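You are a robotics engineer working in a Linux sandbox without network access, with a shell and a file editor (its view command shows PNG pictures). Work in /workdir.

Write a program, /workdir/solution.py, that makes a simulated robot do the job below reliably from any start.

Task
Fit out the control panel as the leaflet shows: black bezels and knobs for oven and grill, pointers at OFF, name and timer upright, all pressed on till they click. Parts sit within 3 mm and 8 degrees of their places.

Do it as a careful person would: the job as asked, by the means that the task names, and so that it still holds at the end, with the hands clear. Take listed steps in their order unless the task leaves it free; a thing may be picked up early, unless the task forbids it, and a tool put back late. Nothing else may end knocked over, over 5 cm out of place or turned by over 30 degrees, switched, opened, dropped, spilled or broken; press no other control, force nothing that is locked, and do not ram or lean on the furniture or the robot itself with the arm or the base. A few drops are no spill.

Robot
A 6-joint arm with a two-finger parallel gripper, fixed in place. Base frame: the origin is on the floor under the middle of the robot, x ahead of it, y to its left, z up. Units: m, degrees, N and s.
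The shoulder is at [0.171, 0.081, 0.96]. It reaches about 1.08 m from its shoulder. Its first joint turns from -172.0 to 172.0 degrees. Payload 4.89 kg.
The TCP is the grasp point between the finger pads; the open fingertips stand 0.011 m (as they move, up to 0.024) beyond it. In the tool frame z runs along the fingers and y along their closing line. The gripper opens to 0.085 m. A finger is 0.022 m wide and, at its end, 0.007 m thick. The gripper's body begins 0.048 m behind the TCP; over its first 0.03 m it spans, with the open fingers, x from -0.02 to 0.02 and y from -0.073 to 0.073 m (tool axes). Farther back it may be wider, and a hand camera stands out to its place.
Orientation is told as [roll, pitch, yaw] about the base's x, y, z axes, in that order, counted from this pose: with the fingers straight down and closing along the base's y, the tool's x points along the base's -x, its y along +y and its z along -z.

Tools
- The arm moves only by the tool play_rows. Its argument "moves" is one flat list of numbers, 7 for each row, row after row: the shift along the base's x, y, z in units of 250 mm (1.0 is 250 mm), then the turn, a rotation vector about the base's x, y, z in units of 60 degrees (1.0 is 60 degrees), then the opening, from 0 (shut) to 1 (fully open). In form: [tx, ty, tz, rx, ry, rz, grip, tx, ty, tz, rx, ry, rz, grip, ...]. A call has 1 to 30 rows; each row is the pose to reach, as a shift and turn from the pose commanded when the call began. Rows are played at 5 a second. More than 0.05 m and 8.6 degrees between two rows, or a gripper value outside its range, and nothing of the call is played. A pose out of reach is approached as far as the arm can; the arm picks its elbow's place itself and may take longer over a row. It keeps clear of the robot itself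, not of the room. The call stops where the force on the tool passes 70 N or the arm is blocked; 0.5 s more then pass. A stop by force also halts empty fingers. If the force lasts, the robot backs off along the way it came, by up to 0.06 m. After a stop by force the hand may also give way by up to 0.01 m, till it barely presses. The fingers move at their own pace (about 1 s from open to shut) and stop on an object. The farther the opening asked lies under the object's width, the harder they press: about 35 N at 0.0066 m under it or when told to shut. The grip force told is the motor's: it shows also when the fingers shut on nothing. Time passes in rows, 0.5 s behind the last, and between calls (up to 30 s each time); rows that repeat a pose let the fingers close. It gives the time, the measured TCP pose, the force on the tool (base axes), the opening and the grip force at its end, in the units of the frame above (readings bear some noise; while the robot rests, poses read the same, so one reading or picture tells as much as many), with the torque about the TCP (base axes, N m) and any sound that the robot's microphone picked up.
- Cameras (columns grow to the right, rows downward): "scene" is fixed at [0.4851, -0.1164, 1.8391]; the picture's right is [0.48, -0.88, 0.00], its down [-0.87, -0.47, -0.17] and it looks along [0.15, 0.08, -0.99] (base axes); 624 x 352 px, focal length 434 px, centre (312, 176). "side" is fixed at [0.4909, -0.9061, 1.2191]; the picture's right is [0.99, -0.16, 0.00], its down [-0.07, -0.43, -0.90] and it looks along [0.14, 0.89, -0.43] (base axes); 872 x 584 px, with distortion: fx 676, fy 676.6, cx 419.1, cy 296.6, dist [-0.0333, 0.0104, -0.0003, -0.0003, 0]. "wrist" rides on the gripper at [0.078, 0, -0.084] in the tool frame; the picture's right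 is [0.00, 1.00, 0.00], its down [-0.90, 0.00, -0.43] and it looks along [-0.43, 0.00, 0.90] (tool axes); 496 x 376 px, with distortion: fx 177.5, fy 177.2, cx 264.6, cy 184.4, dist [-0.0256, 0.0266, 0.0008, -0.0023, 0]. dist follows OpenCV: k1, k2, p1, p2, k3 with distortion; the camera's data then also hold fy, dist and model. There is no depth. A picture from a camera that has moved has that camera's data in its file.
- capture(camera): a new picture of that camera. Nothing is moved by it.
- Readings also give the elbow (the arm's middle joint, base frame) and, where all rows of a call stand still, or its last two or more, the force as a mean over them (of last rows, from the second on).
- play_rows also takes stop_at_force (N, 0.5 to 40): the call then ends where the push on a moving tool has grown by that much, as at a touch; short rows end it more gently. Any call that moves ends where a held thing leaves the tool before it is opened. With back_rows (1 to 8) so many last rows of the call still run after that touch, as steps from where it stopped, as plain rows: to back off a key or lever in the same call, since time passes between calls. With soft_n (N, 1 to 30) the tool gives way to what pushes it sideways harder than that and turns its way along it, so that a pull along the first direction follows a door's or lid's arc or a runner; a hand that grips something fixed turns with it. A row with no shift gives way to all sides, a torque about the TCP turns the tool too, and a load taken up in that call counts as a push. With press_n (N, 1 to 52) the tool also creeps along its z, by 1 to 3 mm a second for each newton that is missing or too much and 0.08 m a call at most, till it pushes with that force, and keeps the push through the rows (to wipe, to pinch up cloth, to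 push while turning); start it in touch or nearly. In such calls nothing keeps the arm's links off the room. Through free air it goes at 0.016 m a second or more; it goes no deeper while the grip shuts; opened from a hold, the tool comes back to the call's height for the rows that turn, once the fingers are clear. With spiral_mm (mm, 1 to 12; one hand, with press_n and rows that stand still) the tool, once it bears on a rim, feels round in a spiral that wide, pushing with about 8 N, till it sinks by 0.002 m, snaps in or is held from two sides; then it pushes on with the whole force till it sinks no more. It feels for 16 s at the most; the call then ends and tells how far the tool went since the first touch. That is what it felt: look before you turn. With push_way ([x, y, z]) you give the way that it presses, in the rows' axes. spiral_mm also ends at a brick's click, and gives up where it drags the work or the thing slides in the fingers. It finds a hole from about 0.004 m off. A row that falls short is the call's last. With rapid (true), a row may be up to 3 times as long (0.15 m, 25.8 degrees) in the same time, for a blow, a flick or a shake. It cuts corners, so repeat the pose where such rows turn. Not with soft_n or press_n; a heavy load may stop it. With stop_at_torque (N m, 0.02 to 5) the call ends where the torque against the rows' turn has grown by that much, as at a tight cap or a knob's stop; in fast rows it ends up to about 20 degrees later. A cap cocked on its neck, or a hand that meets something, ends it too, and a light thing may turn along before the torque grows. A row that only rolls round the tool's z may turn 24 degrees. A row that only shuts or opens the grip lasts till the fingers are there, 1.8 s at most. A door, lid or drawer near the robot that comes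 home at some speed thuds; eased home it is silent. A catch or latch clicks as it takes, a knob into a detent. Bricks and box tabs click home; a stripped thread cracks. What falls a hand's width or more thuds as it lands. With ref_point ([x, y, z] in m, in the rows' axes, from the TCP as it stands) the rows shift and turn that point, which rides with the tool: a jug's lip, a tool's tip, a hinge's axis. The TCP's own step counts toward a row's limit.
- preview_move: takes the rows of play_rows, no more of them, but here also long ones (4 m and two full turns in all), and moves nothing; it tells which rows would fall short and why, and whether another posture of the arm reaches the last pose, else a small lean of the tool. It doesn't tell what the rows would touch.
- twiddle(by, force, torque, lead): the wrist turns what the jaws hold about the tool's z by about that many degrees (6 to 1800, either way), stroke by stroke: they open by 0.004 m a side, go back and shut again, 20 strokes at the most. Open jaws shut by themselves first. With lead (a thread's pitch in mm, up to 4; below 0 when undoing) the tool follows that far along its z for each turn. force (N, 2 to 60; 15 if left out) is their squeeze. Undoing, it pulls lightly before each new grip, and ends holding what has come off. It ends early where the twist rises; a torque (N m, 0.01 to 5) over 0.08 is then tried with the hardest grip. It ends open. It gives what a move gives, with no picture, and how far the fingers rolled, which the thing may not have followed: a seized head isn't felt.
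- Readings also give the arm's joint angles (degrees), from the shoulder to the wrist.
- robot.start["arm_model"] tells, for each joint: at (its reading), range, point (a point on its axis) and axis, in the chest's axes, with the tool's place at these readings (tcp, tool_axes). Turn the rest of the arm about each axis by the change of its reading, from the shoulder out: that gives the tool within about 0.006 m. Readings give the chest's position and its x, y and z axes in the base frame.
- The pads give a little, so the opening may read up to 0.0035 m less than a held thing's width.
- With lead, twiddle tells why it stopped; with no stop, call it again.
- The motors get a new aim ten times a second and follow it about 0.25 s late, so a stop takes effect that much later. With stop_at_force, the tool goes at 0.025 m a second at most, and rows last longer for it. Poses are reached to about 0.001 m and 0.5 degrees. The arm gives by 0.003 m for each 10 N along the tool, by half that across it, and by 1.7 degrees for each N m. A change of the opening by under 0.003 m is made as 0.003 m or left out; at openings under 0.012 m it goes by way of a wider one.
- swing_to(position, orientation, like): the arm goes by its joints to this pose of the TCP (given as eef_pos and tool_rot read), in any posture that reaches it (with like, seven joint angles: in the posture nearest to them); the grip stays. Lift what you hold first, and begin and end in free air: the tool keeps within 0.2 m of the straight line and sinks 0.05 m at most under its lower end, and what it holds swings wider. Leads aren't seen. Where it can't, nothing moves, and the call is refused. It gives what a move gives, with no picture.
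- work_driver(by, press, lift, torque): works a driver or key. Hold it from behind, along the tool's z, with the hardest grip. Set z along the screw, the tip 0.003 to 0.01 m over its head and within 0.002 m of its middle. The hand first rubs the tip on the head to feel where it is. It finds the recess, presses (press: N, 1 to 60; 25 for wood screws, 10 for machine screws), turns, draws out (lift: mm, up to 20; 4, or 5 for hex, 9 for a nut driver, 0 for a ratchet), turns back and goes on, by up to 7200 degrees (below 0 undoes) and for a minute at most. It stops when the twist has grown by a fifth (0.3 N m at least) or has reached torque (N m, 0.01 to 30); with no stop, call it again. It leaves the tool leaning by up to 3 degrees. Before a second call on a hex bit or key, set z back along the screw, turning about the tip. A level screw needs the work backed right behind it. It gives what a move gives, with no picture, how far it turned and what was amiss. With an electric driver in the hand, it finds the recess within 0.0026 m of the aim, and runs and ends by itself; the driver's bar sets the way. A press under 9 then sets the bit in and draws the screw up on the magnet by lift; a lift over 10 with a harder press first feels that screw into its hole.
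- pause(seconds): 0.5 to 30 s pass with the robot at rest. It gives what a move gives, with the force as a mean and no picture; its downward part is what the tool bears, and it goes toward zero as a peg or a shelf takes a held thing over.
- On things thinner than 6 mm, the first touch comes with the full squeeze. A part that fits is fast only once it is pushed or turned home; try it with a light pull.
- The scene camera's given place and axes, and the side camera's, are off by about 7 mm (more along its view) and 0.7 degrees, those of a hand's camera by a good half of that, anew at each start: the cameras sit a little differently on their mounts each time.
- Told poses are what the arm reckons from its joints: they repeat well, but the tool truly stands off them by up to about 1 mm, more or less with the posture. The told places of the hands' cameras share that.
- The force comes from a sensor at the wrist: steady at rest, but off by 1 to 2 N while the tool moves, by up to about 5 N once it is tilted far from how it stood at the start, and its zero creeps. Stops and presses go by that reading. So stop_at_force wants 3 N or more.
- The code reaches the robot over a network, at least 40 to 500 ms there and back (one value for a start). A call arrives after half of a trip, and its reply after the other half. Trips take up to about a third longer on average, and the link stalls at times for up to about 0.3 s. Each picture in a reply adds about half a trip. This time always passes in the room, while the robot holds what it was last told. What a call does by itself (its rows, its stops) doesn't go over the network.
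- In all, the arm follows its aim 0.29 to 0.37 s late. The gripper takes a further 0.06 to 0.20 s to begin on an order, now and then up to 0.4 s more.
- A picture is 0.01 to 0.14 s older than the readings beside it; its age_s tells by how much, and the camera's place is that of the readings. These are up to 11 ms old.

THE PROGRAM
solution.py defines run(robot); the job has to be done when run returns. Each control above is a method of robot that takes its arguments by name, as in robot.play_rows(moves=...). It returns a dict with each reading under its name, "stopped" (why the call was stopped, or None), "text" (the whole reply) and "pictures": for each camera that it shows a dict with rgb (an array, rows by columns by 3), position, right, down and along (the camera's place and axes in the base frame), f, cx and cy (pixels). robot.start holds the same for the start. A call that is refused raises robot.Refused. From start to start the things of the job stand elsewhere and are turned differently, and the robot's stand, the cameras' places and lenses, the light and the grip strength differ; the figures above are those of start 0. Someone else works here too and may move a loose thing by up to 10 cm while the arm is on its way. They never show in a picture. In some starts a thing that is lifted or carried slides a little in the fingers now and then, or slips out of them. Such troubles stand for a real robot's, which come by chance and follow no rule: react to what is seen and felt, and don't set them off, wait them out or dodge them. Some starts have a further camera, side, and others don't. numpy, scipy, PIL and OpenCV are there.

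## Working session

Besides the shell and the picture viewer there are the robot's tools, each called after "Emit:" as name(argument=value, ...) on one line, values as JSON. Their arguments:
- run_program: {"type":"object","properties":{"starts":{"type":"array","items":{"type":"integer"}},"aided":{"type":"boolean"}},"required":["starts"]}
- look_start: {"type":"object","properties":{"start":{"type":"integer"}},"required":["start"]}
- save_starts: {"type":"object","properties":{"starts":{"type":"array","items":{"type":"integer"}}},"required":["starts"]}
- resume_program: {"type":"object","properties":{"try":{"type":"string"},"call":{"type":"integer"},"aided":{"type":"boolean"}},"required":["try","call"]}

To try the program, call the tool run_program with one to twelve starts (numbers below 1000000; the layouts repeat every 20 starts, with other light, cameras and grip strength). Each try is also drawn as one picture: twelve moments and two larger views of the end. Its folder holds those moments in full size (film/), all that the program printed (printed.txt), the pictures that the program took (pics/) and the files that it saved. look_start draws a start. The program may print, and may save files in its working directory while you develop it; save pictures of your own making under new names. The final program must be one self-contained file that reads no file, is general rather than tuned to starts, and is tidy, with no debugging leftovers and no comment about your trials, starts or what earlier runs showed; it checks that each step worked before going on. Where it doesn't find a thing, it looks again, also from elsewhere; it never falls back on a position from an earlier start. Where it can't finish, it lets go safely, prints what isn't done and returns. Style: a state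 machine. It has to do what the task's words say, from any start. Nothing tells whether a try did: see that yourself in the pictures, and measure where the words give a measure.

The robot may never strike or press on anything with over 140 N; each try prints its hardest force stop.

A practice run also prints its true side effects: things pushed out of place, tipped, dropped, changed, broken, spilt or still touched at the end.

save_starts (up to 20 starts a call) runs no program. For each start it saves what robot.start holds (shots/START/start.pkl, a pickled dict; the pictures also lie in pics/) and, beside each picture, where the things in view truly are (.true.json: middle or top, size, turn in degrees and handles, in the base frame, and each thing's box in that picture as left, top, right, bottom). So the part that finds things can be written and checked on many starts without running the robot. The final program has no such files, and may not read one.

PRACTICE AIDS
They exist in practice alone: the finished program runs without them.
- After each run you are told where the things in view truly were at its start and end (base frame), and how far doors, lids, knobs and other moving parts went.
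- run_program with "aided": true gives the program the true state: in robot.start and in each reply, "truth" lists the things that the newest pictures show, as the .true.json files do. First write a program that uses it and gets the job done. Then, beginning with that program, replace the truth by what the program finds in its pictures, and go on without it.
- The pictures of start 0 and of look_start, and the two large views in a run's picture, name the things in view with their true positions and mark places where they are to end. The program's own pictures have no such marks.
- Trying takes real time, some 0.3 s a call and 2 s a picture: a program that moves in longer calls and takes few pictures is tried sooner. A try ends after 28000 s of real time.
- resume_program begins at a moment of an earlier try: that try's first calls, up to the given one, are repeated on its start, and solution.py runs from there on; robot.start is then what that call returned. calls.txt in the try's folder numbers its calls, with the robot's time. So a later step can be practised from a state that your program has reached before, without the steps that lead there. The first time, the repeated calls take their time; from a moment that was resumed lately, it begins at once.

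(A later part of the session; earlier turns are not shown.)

```bash
cd /workdir; cat src/20_view.py src/30_panel.py dev_survey.py; cat vis_common.py
```

```text
# ---------------------------------------------------------------- pictures

class View:
    """A picture with its camera.  Hand pictures share `mount`, the correction of the camera's told place."""

    def __init__(self, picture, tool=None, opening=0.0, mount=None):
        self.rgb = np.ascontiguousarray(picture["rgb"], np.uint8)
        axes = np.array([picture["right"], picture["down"], picture["along"]], float).T
        self.told = pose_of(picture["position"], Rotation.from_matrix(axes).as_matrix())
        self.focal = np.array([picture["f"], picture.get("fy", picture["f"])], float)
        self.centre = np.array([picture["cx"], picture["cy"]], float) - 0.5
        self.dist = np.array(picture.get("dist", np.zeros(5)), float)
        self.tool, self.opening, self.mount = tool, opening, mount
        self.cover = None

    @property
    def camera(self):
        return self.told if self.mount is None else self.told @ self.mount

    def project(self, points, camera=None):
        """Pixels of world points; points far outside the field of view land off the picture."""
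        local = apply(inverse(self.camera if camera is None else camera), points)
        depth = np.maximum(local[..., 2], 1e-6)
        x, y = np.clip(local[..., 0] / depth, -3, 3), np.clip(local[..., 1] / depth, -3, 3)
        k1, k2, p1, p2, k3 = self.dist
        r2 = x * x + y * y
        radial = 1 + r2 * (k1 + r2 * (k2 + r2 * k3))
        bent = np.stack([x * radial + 2 * p1 * x * y + p2 * (r2 + 2 * x * x),
                         y * radial + p1 * (r2 + 2 * y * y) + 2 * p2 * x * y], -1)
        return bent * self.focal + self.centre

    def hand_cover(self):
        """Mask of the pixels in which the hand shows."""
        if self.cover is None:
            self.cover = np.zeros(self.rgb.shape[:2], np.uint8)
            for solid in hand_solids(self.opening) if self.tool is not None else []:
                points = apply(self.tool, ((solid[:, None] + solid[None]) / 2).reshape(-1, 3))
                corners = np.round(np.clip(self.project(points), -2000, 2000)).astype(np.int32)
                cv2.fillConvexPoly(self.cover, cv2.convexHull(corners), 1)
            self.cover = cv2.dilate(self.cover, np.ones((7, 7), np.uint8))
            self.cover[:2], self.cover[-2:], self.cover[:, :2], self.cover[:, -2:] = 1, 1, 1, 1
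        return self.cover

    def sample(self, points):
        """Colours at a grid of world points, and whether each of them is in clear sight."""
        pixels = np.clip(self.project(points), -9, 2000).astype(np.float32)
        colours = cv2.remap(self.rgb, pixels, None, cv2.INTER_CUBIC, borderMode=cv2.BORDER_REPLICATE)
        return colours, cv2.remap(self.hand_cover(), pixels, None, cv2.INTER_NEAREST, borderValue=1) == 0


def plane_grid(pose, half_x, half_y, step):
    """World points on the xy plane of a pose: rows run along its y, columns along its x."""
    nx, ny = round(half_x / step), round(half_y / step)
    x, y = np.meshgrid(np.arange(-nx, nx + 1) * step, np.arange(-ny, ny + 1) * step)
    return apply(pose, np.stack([x, y, 0 * x], -1))


def find_rectangle(evidence, grid, size, yaws, top):
    """Pose and score of the rectangle that has the most evidence inside it and the least around it."""
    step = float(np.linalg.norm(grid[0, 1] - grid[0, 0]))
    reach = size[0] / 2 + 0.04
    best = (-np.inf, None)
    for yaw in yaws:
        local = np.abs(plane_grid(flat_pose(0, 0, 0, -yaw), reach, reach, step))
        outside = np.maximum(local[..., 0] - size[0] / 2, local[..., 1] - size[1] / 2)
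        kernel = np.clip(-outside / step * 2, -1, 1) * (outside < 0.02)
        score = cv2.filter2D(evidence, -1, kernel.astype(np.float32), borderType=cv2.BORDER_CONSTANT)
        row, column = np.unravel_index(score.argmax(), score.shape)
        if score[row, column] > best[0]:
            best = (score[row, column], flat_pose(*grid[row, column, :2], top, yaw))
    return best[1], best[0] * step ** 2 / (size[0] * size[1])


def colour_evidence(views, grid, test):
    """Mean vote of the views, from -1 to 1, that a grid point has a colour."""
    total, count = np.zeros(grid.shape[:2], np.float32), np.zeros(grid.shape[:2], np.float32)
    for view in views:
        colours, seen = view.sample(grid)
        colours = colours.astype(np.float32)
        seen &= colours.sum(-1) > 90
        total += np.clip(test(*np.moveaxis(colours / (colours.sum(-1, keepdims=True) + 1), -1, 0)), -1, 1) * seen
        count += seen
    return total / np.maximum(count, 1)


# ---------------------------------------------------------------- the panel and the camera's calibration

PANEL_SIZE = (0.598, 0.140)
SPINDLES = np.array([-260, -190, -120, -50, 20, 190, 260]) * MM
SPINDLE_ROW = -20 * MM
PRINT_HEIGHT = 0.3 * MM
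# The white print as (x, y, half width, half height) in the panel's frame: ticks, OFFs, names.
PRINT = np.array([(x, 10.0, 1.2, 3.0) for x in SPINDLES / MM] +
                 [(x - 0.9, 19.6, 11.0, 4.0) for x in SPINDLES / MM] +
                 [(-120.0, -58.0, 19.5, 3.5), (103.7, -58.0, 16.0, 3.5), (190.4, -58.0, 14.0, 3.5),
                  (258.4, -58.0, 14.0, 3.5)]) * MM
LONG_PRINT = np.array([(x, -58.0, 27.0, 3.5) for x in (-260, -190, -50, 20)]) * MM


def find_panel(views):
    """Rough pose of the blue panel, or None."""
    grid = plane_grid(flat_pose(0.8, 0, PANEL_TOP, 0), 0.5, 0.7, 0.005)
    blue = colour_evidence(views, grid, lambda r, g, b: np.minimum(b - g + 0.045, b - r + 0.11) / 0.03)
    pose, score = find_rectangle(blue, grid, PANEL_SIZE, range(-115, -64), PANEL_TOP)
    return pose if score > 0.4 else None


def read_print(view, panel, search):
    """Where the pieces of print show in a view: (index into PRINT, pixel) for those in clear sight."""
    step, half_x, half_y = 0.5 * MM, 0.33, 0.10
    plane = panel @ pose_of((0, 0, PRINT_HEIGHT))
    grid = plane_grid(plane, half_x, half_y, step)
    colours, seen = view.sample(grid)
    rays = grid - view.camera[:3, 3]
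    seen &= np.linalg.norm(rays, axis=-1) ** 2 < 0.42 * -rays[..., 2]
    red = np.ascontiguousarray(colours[..., 0])
    ground = cv2.medianBlur(red, 41).astype(np.float32)
    white = (red - ground) / (ground + 8) * seen

    def window(x, y, half_width, half_height):
        return (slice(max(0, round((y - half_height + half_y) / step)), round((y + half_height + half_y) / step) + 1),
                slice(max(0, round((x - half_width + half_x) / step)), round((x + half_width + half_x) / step) + 1))

    layout = np.zeros_like(white)
    for piece in np.vstack([PRINT, LONG_PRINT]):
        layout[window(*piece)] = 1
    layout -= cv2.blur(layout, (21, 21))
    n = round(search / step)
    match = cv2.matchTemplate(np.clip(white, 0, 0.6), layout[n:-n, n:-n], cv2.TM_CCORR)
    shift = (np.array(np.unravel_index(match.argmax(), match.shape))[::-1] - n) * step
    found = []
    for index, (x, y, half_width, half_height) in enumerate(PRINT):
        spot = expected = np.array([x, y]) + shift
        for _ in range(4):
            rows, columns = window(*spot, half_width + 3.5 * MM, half_height + 1.7 * MM)
            patch = white[rows, columns]
            if not seen[rows, columns].all() or patch.max() < 0.15 or patch.min() < -0.45:
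                break
            weights = np.clip(patch - 0.15 * patch.max(), 0, None)
            moments = cv2.moments(weights)
            spot = np.array([columns.start + moments["m10"] / moments["m00"],
                             rows.start + moments["m01"] / moments["m00"]]) * step - (half_x, half_y)
        else:
            clean_border = np.concatenate([weights[:, 0], weights[:, -1]]).mean() < 0.05 * weights.max()
            if clean_border and np.linalg.norm(spot - expected) < min(search, 5 * MM):
                found.append((index, view.project(apply(plane, [*spot, 0]))))
    return found


def fit_panel(views, panel, searches, mount=None):
    """Refine the panel's pose on its print, and with it `mount` (in place) if that is given.

    Returns the pose and the number of sightings that agree with it."""
    marks = np.column_stack([PRINT[:, :2], np.full(len(PRINT), PRINT_HEIGHT)])
    agreeing = 0
    for search in searches:
        sightings = [(view, read_print(view, panel, search)) for view in views]
        sightings = [(view, [i for i, _ in found], np.array([p for _, p in found]))
                     for view, found in sightings if len(found) >= 2]
        if not sightings:
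            return panel, 0

        def unpack(x):
            change = np.eye(4) if mount is None else pose_of(x[3:6], Rotation.from_rotvec(x[6:]).as_matrix())
            return panel @ flat_pose(x[0], x[1], 0, math.degrees(x[2])), change

        def misfit(x):
            pose, change = unpack(x)
            errors = [(view.project(apply(pose, marks[indices]), view.camera @ change) - pixels).ravel()
                      for view, indices, pixels in sightings]
            return np.concatenate(errors + [x * 10])

        fit = least_squares(misfit, np.zeros(3 if mount is None else 9), loss="cauchy", f_scale=search / 0.012,
                            x_scale=MM)
        panel, change = unpack(fit.x)
        if mount is not None:
            mount[:] = mount @ change
        agreeing = int((np.linalg.norm(fit.fun[:-len(fit.x)].reshape(-1, 2), axis=1) < 1.0).sum())
    return panel, agreeing

import pickle
def run(robot):
    arm=Arm(robot); mount=np.eye(4); out=[]
    def shot(tag):
        pic=robot.capture(camera='wrist')['pictures']['wrist']; out.append((tag,pic,arm.tool.copy(),arm.opening)); return View(pic,arm.tool.copy(),arm.opening,mount)
    arm.move(pose_of((0.6,-0.05,1.05),TOOL_DOWN))
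    v=[shot('high'),View(robot.start['pictures']['scene'])]
    panel=find_panel(v); print(np.round(panel[:2,3],3),yaw_of(panel))
    def row(tag,us,v,z,yaw):
        for u in us:
            p=apply(panel,[u,v,0]); p[2]=z
            t=leaning_pose(p,CAMERA_IN_TOOL,yaw+yaw_of(panel)+90)
            if not arm.move(t): print('stopped',tag,u,arm.stopped)
            shot(tag)
    row('C',np.linspace(-0.31,0.21,5),-0.03,0.94,-90)
    row('A',np.linspace(0.45,-0.48,10),-0.27,0.94,-90)
    row('B',np.linspace(-0.40,0.53,10),-0.14,0.94,90)
    row('D',np.linspace(0.31,-0.21,5),-0.01,0.98,90)
    pickle.dump((panel,out),open('out.pkl','wb'))
import pickle, json, numpy as np, cv2
def load(s):
    return pickle.load(open(f'/workdir/shots/{s}/start.pkl','rb'))
def truth(s):
    return json.load(open(f'/workdir/shots/{s}/pics/000_scene.true.json'))['things']
def project(cam,P):
    P=np.asarray(P,float)-np.asarray(cam['position'])
    z=P@np.asarray(cam['along']); x=P@np.asarray(cam['right'])/z; y=P@np.asarray(cam['down'])/z
    if 'dist' in cam:
        k1,k2,p1,p2,k3=cam['dist']; r2=x*x+y*y; q=1+r2*(k1+r2*(k2+r2*k3))
        x,y=x*q+2*p1*x*y+p2*(r2+2*x*x), y*q+p1*(r2+2*y*y)+2*p2*x*y
    return np.stack([cam['cx']+cam['f']*x, cam['cy']+cam.get('fy',cam['f'])*y],-1)
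def ortho(cam,x0,x1,y0,y1,z,res):
    xs=np.arange(x1,x0,-res); ys=np.arange(y1,y0,-res)
    X,Y=np.meshgrid(xs,ys,indexing='ij')
    uv=project(cam,np.stack([X,Y,np.full_like(X,z)],-1)).astype(np.float32)
    return cv2.remap(cam['rgb'],uv[...,0]-0.5,uv[...,1]-0.5,cv2.INTER_CUBIC)
```

Emit:
run_program(starts=[20,21,22,23,24,25,26,27,28,29])

```text
start 20: the program ran to its end; ended at 56 s after 62 calls; force stops 0; side effects: none; picture: runs/007_start20/film.png
truly, at the start (base frame, m): blue control panel middle [0.789, -0.049, 0.77], turned -89.0 degrees; brass bezel middle [0.537, 0.37, 0.754], turned 6.0 degrees; brass bezel middle [0.525, 0.244, 0.756], turned 147.0 degrees; brass bezel middle [0.585, 0.067, 0.756], turned 33.0 degrees; brass bezel middle [0.546, -0.013, 0.756], turned -90.0 degrees; brass bezel middle [0.669, 0.355, 0.753], turned 22.0 degrees; black bezel middle [0.51, 0.157, 0.756], turned 122.0 degrees; black bezel middle [0.624, 0.239, 0.756], turned -90.0 degrees; timer module middle [0.694, -0.289, 0.755], turned 86.0 degrees; brass pointer knob middle [0.567, -0.105, 0.766], turned 36.0 degrees; brass pointer knob middle [0.547, -0.296, 0.766], turned -125.0 degrees; brass pointer knob middle [0.547, -0.378, 0.766], turned -30.0 degrees; brass pointer knob middle [0.641, -0.135, 0.766], turned 35.0 degrees; brass pointer knob middle [0.649, -0.197, 0.766], turned -91.0 degrees; black pointer knob middle [0.547, -0.21, 0.766], turned -55.0 degrees; black pointer knob middle [0.534, -0.438, 0.766], turned -176.0 degrees
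truly, at the end (base frame, m): blue control panel middle [0.789, -0.049, 0.77], turned -89.0 degrees; brass bezel middle [0.537, 0.37, 0.754], turned 6.0 degrees; brass bezel middle [0.525, 0.244, 0.756], turned 147.0 degrees; brass bezel middle [0.585, 0.067, 0.756], turned 33.0 degrees; brass bezel middle [0.546, -0.013, 0.756], turned -90.0 degrees; brass bezel middle [0.669, 0.355, 0.753], turned 22.0 degrees; black bezel middle [0.51, 0.157, 0.756], turned 122.0 degrees; black bezel middle [0.624, 0.239, 0.756], turned -90.0 degrees; timer module middle [0.694, -0.289, 0.755], turned 86.0 degrees; brass pointer knob middle [0.567, -0.105, 0.766], turned 36.0 degrees; brass pointer knob middle [0.547, -0.296, 0.766], turned -125.0 degrees; brass pointer knob middle [0.547, -0.378, 0.766], turned -30.0 degrees; brass pointer knob middle [0.641, -0.135, 0.766], turned 35.0 degrees; brass pointer knob middle [0.649, -0.197, 0.766], turned -91.0 degrees; black pointer knob middle [0.547, -0.21, 0.766], turned -55.0 degrees; black pointer knob middle [0.534, -0.438, 0.766], turned -176.0 degrees
[ 0.785 -0.045] -88.0

start 21: the program ran to its end; ended at 62 s after 62 calls; force stops 0; side effects: none; picture: runs/007_start21/film.png
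truly, at the start (base frame, m): blue control panel middle [0.839, -0.071, 0.77], turned -88.0 degrees; brass bezel middle [0.596, 0.323, 0.756], turned -90.0 degrees; brass bezel middle [0.596, 0.239, 0.756], turned -90.0 degrees; brass bezel middle [0.596, 0.071, 0.756], turned -90.0 degrees; brass bezel middle [0.611, -0.031, 0.756], turned 70.0 degrees; brass bezel middle [0.674, 0.323, 0.756], turned -90.0 degrees; black bezel middle [0.62, 0.148, 0.756], turned 86.0 degrees; black bezel middle [0.674, 0.239, 0.756], turned -90.0 degrees; timer module middle [0.626, -0.283, 0.763], turned 111.0 degrees; brass pointer knob middle [0.597, -0.127, 0.766], turned -70.0 degrees; brass pointer knob middle [0.548, -0.303, 0.763], turned -84.0 degrees; brass pointer knob middle [0.594, -0.371, 0.766], turned -111.0 degrees; brass pointer knob middle [0.675, -0.127, 0.766], turned -100.0 degrees; brass pointer knob middle [0.699, -0.207, 0.766], turned 69.0 degrees; black pointer knob middle [0.608, -0.207, 0.766], turned -122.0 degrees; black pointer knob middle [0.589, -0.495, 0.766], turned 141.0 degrees
truly, at the end (base frame, m): blue control panel middle [0.839, -0.071, 0.77], turned -88.0 degrees; brass bezel middle [0.596, 0.323, 0.756], turned -90.0 degrees; brass bezel middle [0.596, 0.239, 0.756], turned -90.0 degrees; brass bezel middle [0.596, 0.071, 0.756], turned -90.0 degrees; brass bezel middle [0.611, -0.031, 0.756], turned 70.0 degrees; brass bezel middle [0.674, 0.323, 0.756], turned -90.0 degrees; black bezel middle [0.62, 0.148, 0.756], turned 86.0 degrees; black bezel middle [0.674, 0.239, 0.756], turned -90.0 degrees; timer module middle [0.626, -0.283, 0.763], turned 111.0 degrees; brass pointer knob middle [0.597, -0.127, 0.766], turned -70.0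 degrees; brass pointer knob middle [0.548, -0.303, 0.763], turned -84.0 degrees; brass pointer knob middle [0.594, -0.371, 0.766], turned -111.0 degrees; brass pointer knob middle [0.675, -0.127, 0.766], turned -100.0 degrees; brass pointer knob middle [0.699, -0.207, 0.766], turned 69.0 degrees; black pointer knob middle [0.608, -0.207, 0.766], turned -122.0 degrees; black pointer knob middle [0.589, -0.495, 0.766], turned 141.0 degrees
[ 0.845 -0.07 ] -88.0

start 22: the program ran to its end; ended at 66 s after 62 calls; force stops 0; side effects: none; picture: runs/007_start22/film.png
truly, at the start (base frame, m): blue control panel middle [0.892, 0.049, 0.77], turned -92.0 degrees; brass bezel middle [0.602, 0.411, 0.755], turned 93.0 degrees; brass bezel middle [0.646, 0.339, 0.756], turned -90.0 degrees; brass bezel middle [0.671, 0.171, 0.756], turned 99.0 degrees; brass bezel middle [0.646, 0.087, 0.756], turned -90.0 degrees; brass bezel middle [0.728, 0.453, 0.756], turned -154.0 degrees; black bezel middle [0.659, 0.254, 0.756], turned -157.0 degrees; black bezel middle [0.724, 0.339, 0.756], turned -90.0 degrees; timer module middle [0.588, -0.397, 0.757], turned 121.0 degrees; brass pointer knob middle [0.665, -0.023, 0.766], turned 103.0 degrees; brass pointer knob middle [0.659, -0.178, 0.766], turned -168.0 degrees; brass pointer knob middle [0.622, -0.312, 0.766], turned 60.0 degrees; brass pointer knob middle [0.725, -0.027, 0.766], turned -100.0 degrees; brass pointer knob middle [0.724, -0.1, 0.766], turned -160.0 degrees; black pointer knob middle [0.647, -0.11, 0.766], turned -55.0 degrees; black pointer knob middle [0.688, -0.414, 0.762], turned 149.0 degrees
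truly, at the end (base frame, m): blue control panel middle [0.892, 0.049, 0.77], turned -92.0 degrees; brass bezel middle [0.602, 0.411, 0.755], turned 93.0 degrees; brass bezel middle [0.646, 0.339, 0.756], turned -90.0 degrees; brass bezel middle [0.671, 0.171, 0.756], turned 99.0 degrees; brass bezel middle [0.646, 0.087, 0.756], turned -90.0 degrees; brass bezel middle [0.728, 0.453, 0.756], turned -154.0 degrees; black bezel middle [0.659, 0.254, 0.756], turned -157.0 degrees; black bezel middle [0.724, 0.339, 0.756], turned -90.0 degrees; timer module middle [0.588, -0.397, 0.757], turned 121.0 degrees; brass pointer knob middle [0.665, -0.023, 0.766], turned 103.0 degrees; brass pointer knob middle [0.659, -0.178, 0.766], turned -168.0 degrees; brass pointer knob middle [0.622, -0.312, 0.766], turned 60.0 degrees; brass pointer knob middle [0.725, -0.027, 0.766], turned -100.0 degrees; brass pointer knob middle [0.724, -0.1, 0.766], turned -160.0 degrees; black pointer knob middle [0.647, -0.11, 0.766], turned -55.0 degrees; black pointer knob middle [0.688, -0.414, 0.762], turned 149.0 degrees
[0.89  0.045] -92.0

start 23: the program ran to its end; ended at 53 s after 62 calls; force stops 0; side effects: none; picture: runs/007_start23/film.png
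truly, at the start (base frame, m): blue control panel middle [0.838, -0.074, 0.77], turned -89.0 degrees; brass bezel middle [0.617, 0.359, 0.756], turned 178.0 degrees; brass bezel middle [0.604, 0.246, 0.756], turned -92.0 degrees; brass bezel middle [0.597, 0.078, 0.756], turned -92.0 degrees; brass bezel middle [0.602, -0.023, 0.756], turned -69.0 degrees; brass bezel middle [0.695, 0.316, 0.756], turned -75.0 degrees; black bezel middle [0.6, 0.162, 0.756], turned -92.0 degrees; black bezel middle [0.682, 0.243, 0.756], turned -92.0 degrees; timer module middle [0.674, -0.283, 0.763], turned -90.0 degrees; brass pointer knob middle [0.62, -0.133, 0.766], turned -176.0 degrees; brass pointer knob middle [0.569, -0.304, 0.766], turned 61.0 degrees; brass pointer knob middle [0.597, -0.378, 0.766], turned -30.0 degrees; brass pointer knob middle [0.683, -0.095, 0.766], turned 31.0 degrees; brass pointer knob middle [0.674, -0.2, 0.766], turned -160.0 degrees; black pointer knob middle [0.597, -0.21, 0.766], turned -55.0 degrees; black pointer knob middle [0.638, -0.514, 0.762], turned -33.0 degrees
truly, at the end (base frame, m): blue control panel middle [0.838, -0.074, 0.77], turned -89.0 degrees; brass bezel middle [0.617, 0.359, 0.756], turned 178.0 degrees; brass bezel middle [0.604, 0.246, 0.756], turned -92.0 degrees; brass bezel middle [0.597, 0.078, 0.756], turned -92.0 degrees; brass bezel middle [0.602, -0.023, 0.756], turned -69.0 degrees; brass bezel middle [0.695, 0.316, 0.756], turned -75.0 degrees; black bezel middle [0.6, 0.162, 0.756], turned -92.0 degrees; black bezel middle [0.682, 0.243, 0.756], turned -92.0 degrees; timer module middle [0.674, -0.283, 0.763], turned -90.0 degrees; brass pointer knob middle [0.62, -0.133, 0.766], turned -176.0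 degrees; brass pointer knob middle [0.569, -0.304, 0.766], turned 61.0 degrees; brass pointer knob middle [0.597, -0.378, 0.766], turned -30.0 degrees; brass pointer knob middle [0.683, -0.095, 0.766], turned 31.0 degrees; brass pointer knob middle [0.674, -0.2, 0.766], turned -160.0 degrees; black pointer knob middle [0.597, -0.21, 0.766], turned -55.0 degrees; black pointer knob middle [0.638, -0.514, 0.762], turned -33.0 degrees
[ 0.845 -0.075] -89.00000000000001

start 24: the program ran to its end; ended at 59 s after 62 calls; force stops 0; side effects: none; picture: runs/007_start24/film.png
truly, at the start (base frame, m): blue control panel middle [0.824, -0.034, 0.77], turned -89.0 degrees; brass bezel middle [0.573, 0.367, 0.755], turned -81.0 degrees; brass bezel middle [0.566, 0.235, 0.756], turned -99.0 degrees; brass bezel middle [0.596, 0.071, 0.756], turned -90.0 degrees; brass bezel middle [0.612, -0.038, 0.756], turned -28.0 degrees; brass bezel middle [0.708, 0.358, 0.754], turned -34.0 degrees; black bezel middle [0.596, 0.155, 0.756], turned -90.0 degrees; black bezel middle [0.674, 0.239, 0.756], turned -90.0 degrees; timer module middle [0.674, -0.283, 0.763], turned -90.0 degrees; brass pointer knob middle [0.597, -0.126, 0.766], turned -70.0 degrees; brass pointer knob middle [0.597, -0.295, 0.766], turned -125.0 degrees; brass pointer knob middle [0.597, -0.378, 0.766], turned -30.0 degrees; brass pointer knob middle [0.675, -0.127, 0.766], turned -100.0 degrees; brass pointer knob middle [0.674, -0.2, 0.766], turned -160.0 degrees; black pointer knob middle [0.597, -0.21, 0.766], turned -55.0 degrees; black pointer knob middle [0.597, -0.463, 0.766], turned -110.0 degrees
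truly, at the end (base frame, m): blue control panel middle [0.824, -0.034, 0.77], turned -89.0 degrees; brass bezel middle [0.573, 0.367, 0.755], turned -81.0 degrees; brass bezel middle [0.566, 0.235, 0.756], turned -99.0 degrees; brass bezel middle [0.596, 0.071, 0.756], turned -90.0 degrees; brass bezel middle [0.612, -0.038, 0.756], turned -28.0 degrees; brass bezel middle [0.708, 0.358, 0.754], turned -34.0 degrees; black bezel middle [0.596, 0.155, 0.756], turned -90.0 degrees; black bezel middle [0.674, 0.239, 0.756], turned -90.0 degrees; timer module middle [0.674, -0.283, 0.763], turned -90.0 degrees; brass pointer knob middle [0.597, -0.126, 0.766], turned -70.0 degrees; brass pointer knob middle [0.597, -0.295, 0.766], turned -125.0 degrees; brass pointer knob middle [0.597, -0.378, 0.766], turned -30.0 degrees; brass pointer knob middle [0.675, -0.127, 0.766], turned -100.0 degrees; brass pointer knob middle [0.674, -0.2, 0.766], turned -160.0 degrees; black pointer knob middle [0.597, -0.21, 0.766], turned -55.0 degrees; black pointer knob middle [0.597, -0.463, 0.766], turned -110.0 degrees
[ 0.82  -0.035] -89.00000000000001

start 25: the program ran to its end; ended at 61 s after 62 calls; force stops 0; side effects: none; picture: runs/007_start25/film.png
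truly, at the start (base frame, m): blue control panel middle [0.94, -0.172, 0.77], turned -92.0 degrees; brass bezel middle [0.655, 0.219, 0.756], turned 23.0 degrees; brass bezel middle [0.656, 0.124, 0.756], turned 70.0 degrees; brass bezel middle [0.691, -0.034, 0.756], turned -89.0 degrees; brass bezel middle [0.693, -0.117, 0.756], turned -89.0 degrees; brass bezel middle [0.75, 0.237, 0.756], turned 43.0 degrees; black bezel middle [0.689, 0.05, 0.756], turned -89.0 degrees; black bezel middle [0.765, 0.136, 0.756], turned -89.0 degrees; timer module middle [0.774, -0.383, 0.763], turned -90.0 degrees; brass pointer knob middle [0.692, -0.212, 0.766], turned 92.0 degrees; brass pointer knob middle [0.697, -0.395, 0.766], turned -125.0 degrees; brass pointer knob middle [0.685, -0.529, 0.766], turned 139.0 degrees; brass pointer knob middle [0.775, -0.227, 0.766], turned -100.0 degrees; brass pointer knob middle [0.775, -0.3, 0.766], turned -160.0 degrees; black pointer knob middle [0.697, -0.31, 0.766], turned -55.0 degrees; black pointer knob middle [0.684, -0.614, 0.762], turned 2.0 degrees
truly, at the end (base frame, m): blue control panel middle [0.94, -0.172, 0.77], turned -92.0 degrees; brass bezel middle [0.655, 0.219, 0.756], turned 23.0 degrees; brass bezel middle [0.656, 0.124, 0.756], turned 70.0 degrees; brass bezel middle [0.691, -0.034, 0.756], turned -89.0 degrees; brass bezel middle [0.693, -0.117, 0.756], turned -89.0 degrees; brass bezel middle [0.75, 0.237, 0.756], turned 43.0 degrees; black bezel middle [0.689, 0.05, 0.756], turned -89.0 degrees; black bezel middle [0.765, 0.136, 0.756], turned -89.0 degrees; timer module middle [0.774, -0.383, 0.763], turned -90.0 degrees; brass pointer knob middle [0.692, -0.212, 0.766], turned 92.0 degrees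; brass pointer knob middle [0.697, -0.395, 0.766], turned -125.0 degrees; brass pointer knob middle [0.685, -0.529, 0.766], turned 139.0 degrees; brass pointer knob middle [0.775, -0.227, 0.766], turned -100.0 degrees; brass pointer knob middle [0.775, -0.3, 0.766], turned -160.0 degrees; black pointer knob middle [0.697, -0.31, 0.766], turned -55.0 degrees; black pointer knob middle [0.684, -0.614, 0.762], turned 2.0 degrees
[ 0.94  -0.175] -92.0

start 26: the program ran to its end; ended at 59 s after 62 calls; force stops 0; side effects: none; picture: runs/007_start26/film.png
truly, at the start (base frame, m): blue control panel middle [0.832, -0.197, 0.77], turned -91.0 degrees; brass bezel middle [0.559, 0.24, 0.756], turned -155.0 degrees; brass bezel middle [0.581, 0.128, 0.756], turned -179.0 degrees; brass bezel middle [0.596, -0.029, 0.756], turned -90.0 degrees; brass bezel middle [0.596, -0.113, 0.756], turned -90.0 degrees; brass bezel middle [0.699, 0.257, 0.756], turned -143.0 degrees; black bezel middle [0.596, 0.055, 0.756], turned -90.0 degrees; black bezel middle [0.674, 0.139, 0.756], turned -90.0 degrees; timer module middle [0.674, -0.383, 0.763], turned -90.0 degrees; brass pointer knob middle [0.597, -0.226, 0.766], turned -70.0 degrees; brass pointer knob middle [0.578, -0.38, 0.766], turned 103.0 degrees; brass pointer knob middle [0.597, -0.478, 0.766], turned -30.0 degrees; brass pointer knob middle [0.675, -0.227, 0.766], turned -100.0 degrees; brass pointer knob middle [0.675, -0.3, 0.766], turned -160.0 degrees; black pointer knob middle [0.597, -0.31, 0.766], turned -55.0 degrees; black pointer knob middle [0.575, -0.557, 0.766], turned -119.0 degrees
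truly, at the end (base frame, m): blue control panel middle [0.832, -0.197, 0.77], turned -91.0 degrees; brass bezel middle [0.559, 0.24, 0.756], turned -155.0 degrees; brass bezel middle [0.581, 0.128, 0.756], turned -179.0 degrees; brass bezel middle [0.596, -0.029, 0.756], turned -90.0 degrees; brass bezel middle [0.596, -0.113, 0.756], turned -90.0 degrees; brass bezel middle [0.699, 0.257, 0.756], turned -143.0 degrees; black bezel middle [0.596, 0.055, 0.756], turned -90.0 degrees; black bezel middle [0.674, 0.139, 0.756], turned -90.0 degrees; timer module middle [0.674, -0.383, 0.763], turned -90.0 degrees; brass pointer knob middle [0.597, -0.226, 0.766], turned -70.0 degrees; brass pointer knob middle [0.578, -0.38, 0.766], turned 103.0 degrees; brass pointer knob middle [0.597, -0.478, 0.766], turned -30.0 degrees; brass pointer knob middle [0.675, -0.227, 0.766], turned -100.0 degrees; brass pointer knob middle [0.675, -0.3, 0.766], turned -160.0 degrees; black pointer knob middle [0.597, -0.31, 0.766], turned -55.0 degrees; black pointer knob middle [0.575, -0.557, 0.766], turned -119.0 degrees
[ 0.83 -0.2 ] -91.0

start 27: the program ran to its end; ended at 63 s after 62 calls; force stops 0; side effects: none; picture: runs/007_start27/film.png
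truly, at the start (base frame, m): blue control panel middle [0.841, -0.015, 0.77], turned -92.0 degrees; brass bezel middle [0.574, 0.41, 0.756], turned 130.0 degrees; brass bezel middle [0.603, 0.328, 0.756], turned 99.0 degrees; brass bezel middle [0.596, 0.121, 0.756], turned -90.0 degrees; brass bezel middle [0.596, 0.037, 0.756], turned -90.0 degrees; brass bezel middle [0.7, 0.414, 0.756], turned 79.0 degrees; black bezel middle [0.596, 0.205, 0.756], turned -90.0 degrees; black bezel middle [0.703, 0.33, 0.756], turned 103.0 degrees; timer module middle [0.697, -0.232, 0.763], turned 93.0 degrees; brass pointer knob middle [0.597, -0.076, 0.766], turned -70.0 degrees; brass pointer knob middle [0.597, -0.245, 0.766], turned -125.0 degrees; brass pointer knob middle [0.597, -0.328, 0.766], turned -30.0 degrees; brass pointer knob middle [0.675, -0.077, 0.766], turned -100.0 degrees; brass pointer knob middle [0.674, -0.15, 0.766], turned -160.0 degrees; black pointer knob middle [0.597, -0.16, 0.766], turned -55.0 degrees; black pointer knob middle [0.597, -0.413, 0.766], turned -110.0 degrees
truly, at the end (base frame, m): blue control panel middle [0.841, -0.015, 0.77], turned -92.0 degrees; brass bezel middle [0.574, 0.41, 0.756], turned 130.0 degrees; brass bezel middle [0.603, 0.328, 0.756], turned 99.0 degrees; brass bezel middle [0.596, 0.121, 0.756], turned -90.0 degrees; brass bezel middle [0.596, 0.037, 0.756], turned -90.0 degrees; brass bezel middle [0.7, 0.414, 0.756], turned 79.0 degrees; black bezel middle [0.596, 0.205, 0.756], turned -90.0 degrees; black bezel middle [0.703, 0.33, 0.756], turned 103.0 degrees; timer module middle [0.697, -0.232, 0.763], turned 93.0 degrees; brass pointer knob middle [0.597, -0.076, 0.766], turned -70.0 degrees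; brass pointer knob middle [0.597, -0.245, 0.766], turned -125.0 degrees; brass pointer knob middle [0.597, -0.328, 0.766], turned -30.0 degrees; brass pointer knob middle [0.675, -0.077, 0.766], turned -100.0 degrees; brass pointer knob middle [0.674, -0.15, 0.766], turned -160.0 degrees; black pointer knob middle [0.597, -0.16, 0.766], turned -55.0 degrees; black pointer knob middle [0.597, -0.413, 0.766], turned -110.0 degrees
[ 0.835 -0.01 ] -92.0

start 28: the program ran to its end; ended at 58 s after 62 calls; force stops 0; side effects: none; picture: runs/007_start28/film.png
truly, at the start (base frame, m): blue control panel middle [0.979, -0.014, 0.77], turned -90.0 degrees; brass bezel middle [0.722, 0.384, 0.756], turned 159.0 degrees; brass bezel middle [0.746, 0.289, 0.756], turned -90.0 degrees; brass bezel middle [0.746, 0.121, 0.756], turned -90.0 degrees; brass bezel middle [0.746, 0.037, 0.756], turned -90.0 degrees; brass bezel middle [0.846, 0.402, 0.756], turned -138.0 degrees; black bezel middle [0.701, 0.207, 0.754], turned 76.0 degrees; black bezel middle [0.824, 0.289, 0.756], turned -90.0 degrees; timer module middle [0.849, -0.252, 0.763], turned 137.0 degrees; brass pointer knob middle [0.752, -0.06, 0.766], turned -171.0 degrees; brass pointer knob middle [0.743, -0.233, 0.766], turned 138.0 degrees; brass pointer knob middle [0.743, -0.33, 0.766], turned -32.0 degrees; brass pointer knob middle [0.831, -0.082, 0.766], turned -102.0 degrees; brass pointer knob middle [0.827, -0.155, 0.766], turned -162.0 degrees; black pointer knob middle [0.75, -0.163, 0.766], turned -57.0 degrees; black pointer knob middle [0.727, -0.437, 0.766], turned 50.0 degrees
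truly, at the end (base frame, m): blue control panel middle [0.979, -0.014, 0.77], turned -90.0 degrees; brass bezel middle [0.722, 0.384, 0.756], turned 159.0 degrees; brass bezel middle [0.746, 0.289, 0.756], turned -90.0 degrees; brass bezel middle [0.746, 0.121, 0.756], turned -90.0 degrees; brass bezel middle [0.746, 0.037, 0.756], turned -90.0 degrees; brass bezel middle [0.846, 0.402, 0.756], turned -138.0 degrees; black bezel middle [0.701, 0.207, 0.754], turned 76.0 degrees; black bezel middle [0.824, 0.289, 0.756], turned -90.0 degrees; timer module middle [0.849, -0.252, 0.763], turned 137.0 degrees; brass pointer knob middle [0.752, -0.06, 0.766], turned -171.0 degrees; brass pointer knob middle [0.743, -0.233, 0.766], turned 138.0 degrees; brass pointer knob middle [0.743, -0.33, 0.766], turned -32.0 degrees; brass pointer knob middle [0.831, -0.082, 0.766], turned -102.0 degrees; brass pointer knob middle [0.827, -0.155, 0.766], turned -162.0 degrees; black pointer knob middle [0.75, -0.163, 0.766], turned -57.0 degrees; black pointer knob middle [0.727, -0.437, 0.766], turned 50.0 degrees
[ 0.955 -0.01 ] -89.00000000000001

start 29: the program ran to its end; ended at 62 s after 62 calls; force stops 0; side effects: none; picture: runs/007_start29/film.png
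truly, at the start (base frame, m): blue control panel middle [0.814, -0.103, 0.77], turned -90.0 degrees; brass bezel middle [0.554, 0.293, 0.756], turned 125.0 degrees; brass bezel middle [0.593, 0.197, 0.756], turned -89.0 degrees; brass bezel middle [0.596, 0.029, 0.756], turned -89.0 degrees; brass bezel middle [0.63, -0.053, 0.756], turned -47.0 degrees; brass bezel middle [0.704, 0.295, 0.756], turned 130.0 degrees; black bezel middle [0.594, 0.113, 0.756], turned -89.0 degrees; black bezel middle [0.691, 0.193, 0.756], turned -93.0 degrees; timer module middle [0.674, -0.333, 0.763], turned -90.0 degrees; brass pointer knob middle [0.597, -0.176, 0.766], turned -70.0 degrees; brass pointer knob middle [0.599, -0.355, 0.766], turned -63.0 degrees; brass pointer knob middle [0.575, -0.423, 0.766], turned 102.0 degrees; brass pointer knob middle [0.675, -0.177, 0.766], turned -100.0 degrees; brass pointer knob middle [0.699, -0.255, 0.766], turned 93.0 degrees; black pointer knob middle [0.597, -0.26, 0.766], turned -55.0 degrees; black pointer knob middle [0.597, -0.513, 0.766], turned -110.0 degrees
truly, at the end (base frame, m): blue control panel middle [0.814, -0.103, 0.77], turned -90.0 degrees; brass bezel middle [0.554, 0.293, 0.756], turned 125.0 degrees; brass bezel middle [0.593, 0.197, 0.756], turned -89.0 degrees; brass bezel middle [0.596, 0.029, 0.756], turned -89.0 degrees; brass bezel middle [0.63, -0.053, 0.756], turned -47.0 degrees; brass bezel middle [0.704, 0.295, 0.756], turned 130.0 degrees; black bezel middle [0.594, 0.113, 0.756], turned -89.0 degrees; black bezel middle [0.691, 0.193, 0.756], turned -93.0 degrees; timer module middle [0.674, -0.333, 0.763], turned -90.0 degrees; brass pointer knob middle [0.597, -0.176, 0.766], turned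 -70.0 degrees; brass pointer knob middle [0.599, -0.355, 0.766], turned -63.0 degrees; brass pointer knob middle [0.575, -0.423, 0.766], turned 102.0 degrees; brass pointer knob middle [0.675, -0.177, 0.766], turned -100.0 degrees; brass pointer knob middle [0.699, -0.255, 0.766], turned 93.0 degrees; black pointer knob middle [0.597, -0.26, 0.766], turned -55.0 degrees; black pointer knob middle [0.597, -0.513, 0.766], turned -110.0 degrees
[ 0.82  -0.115] -91.0
```

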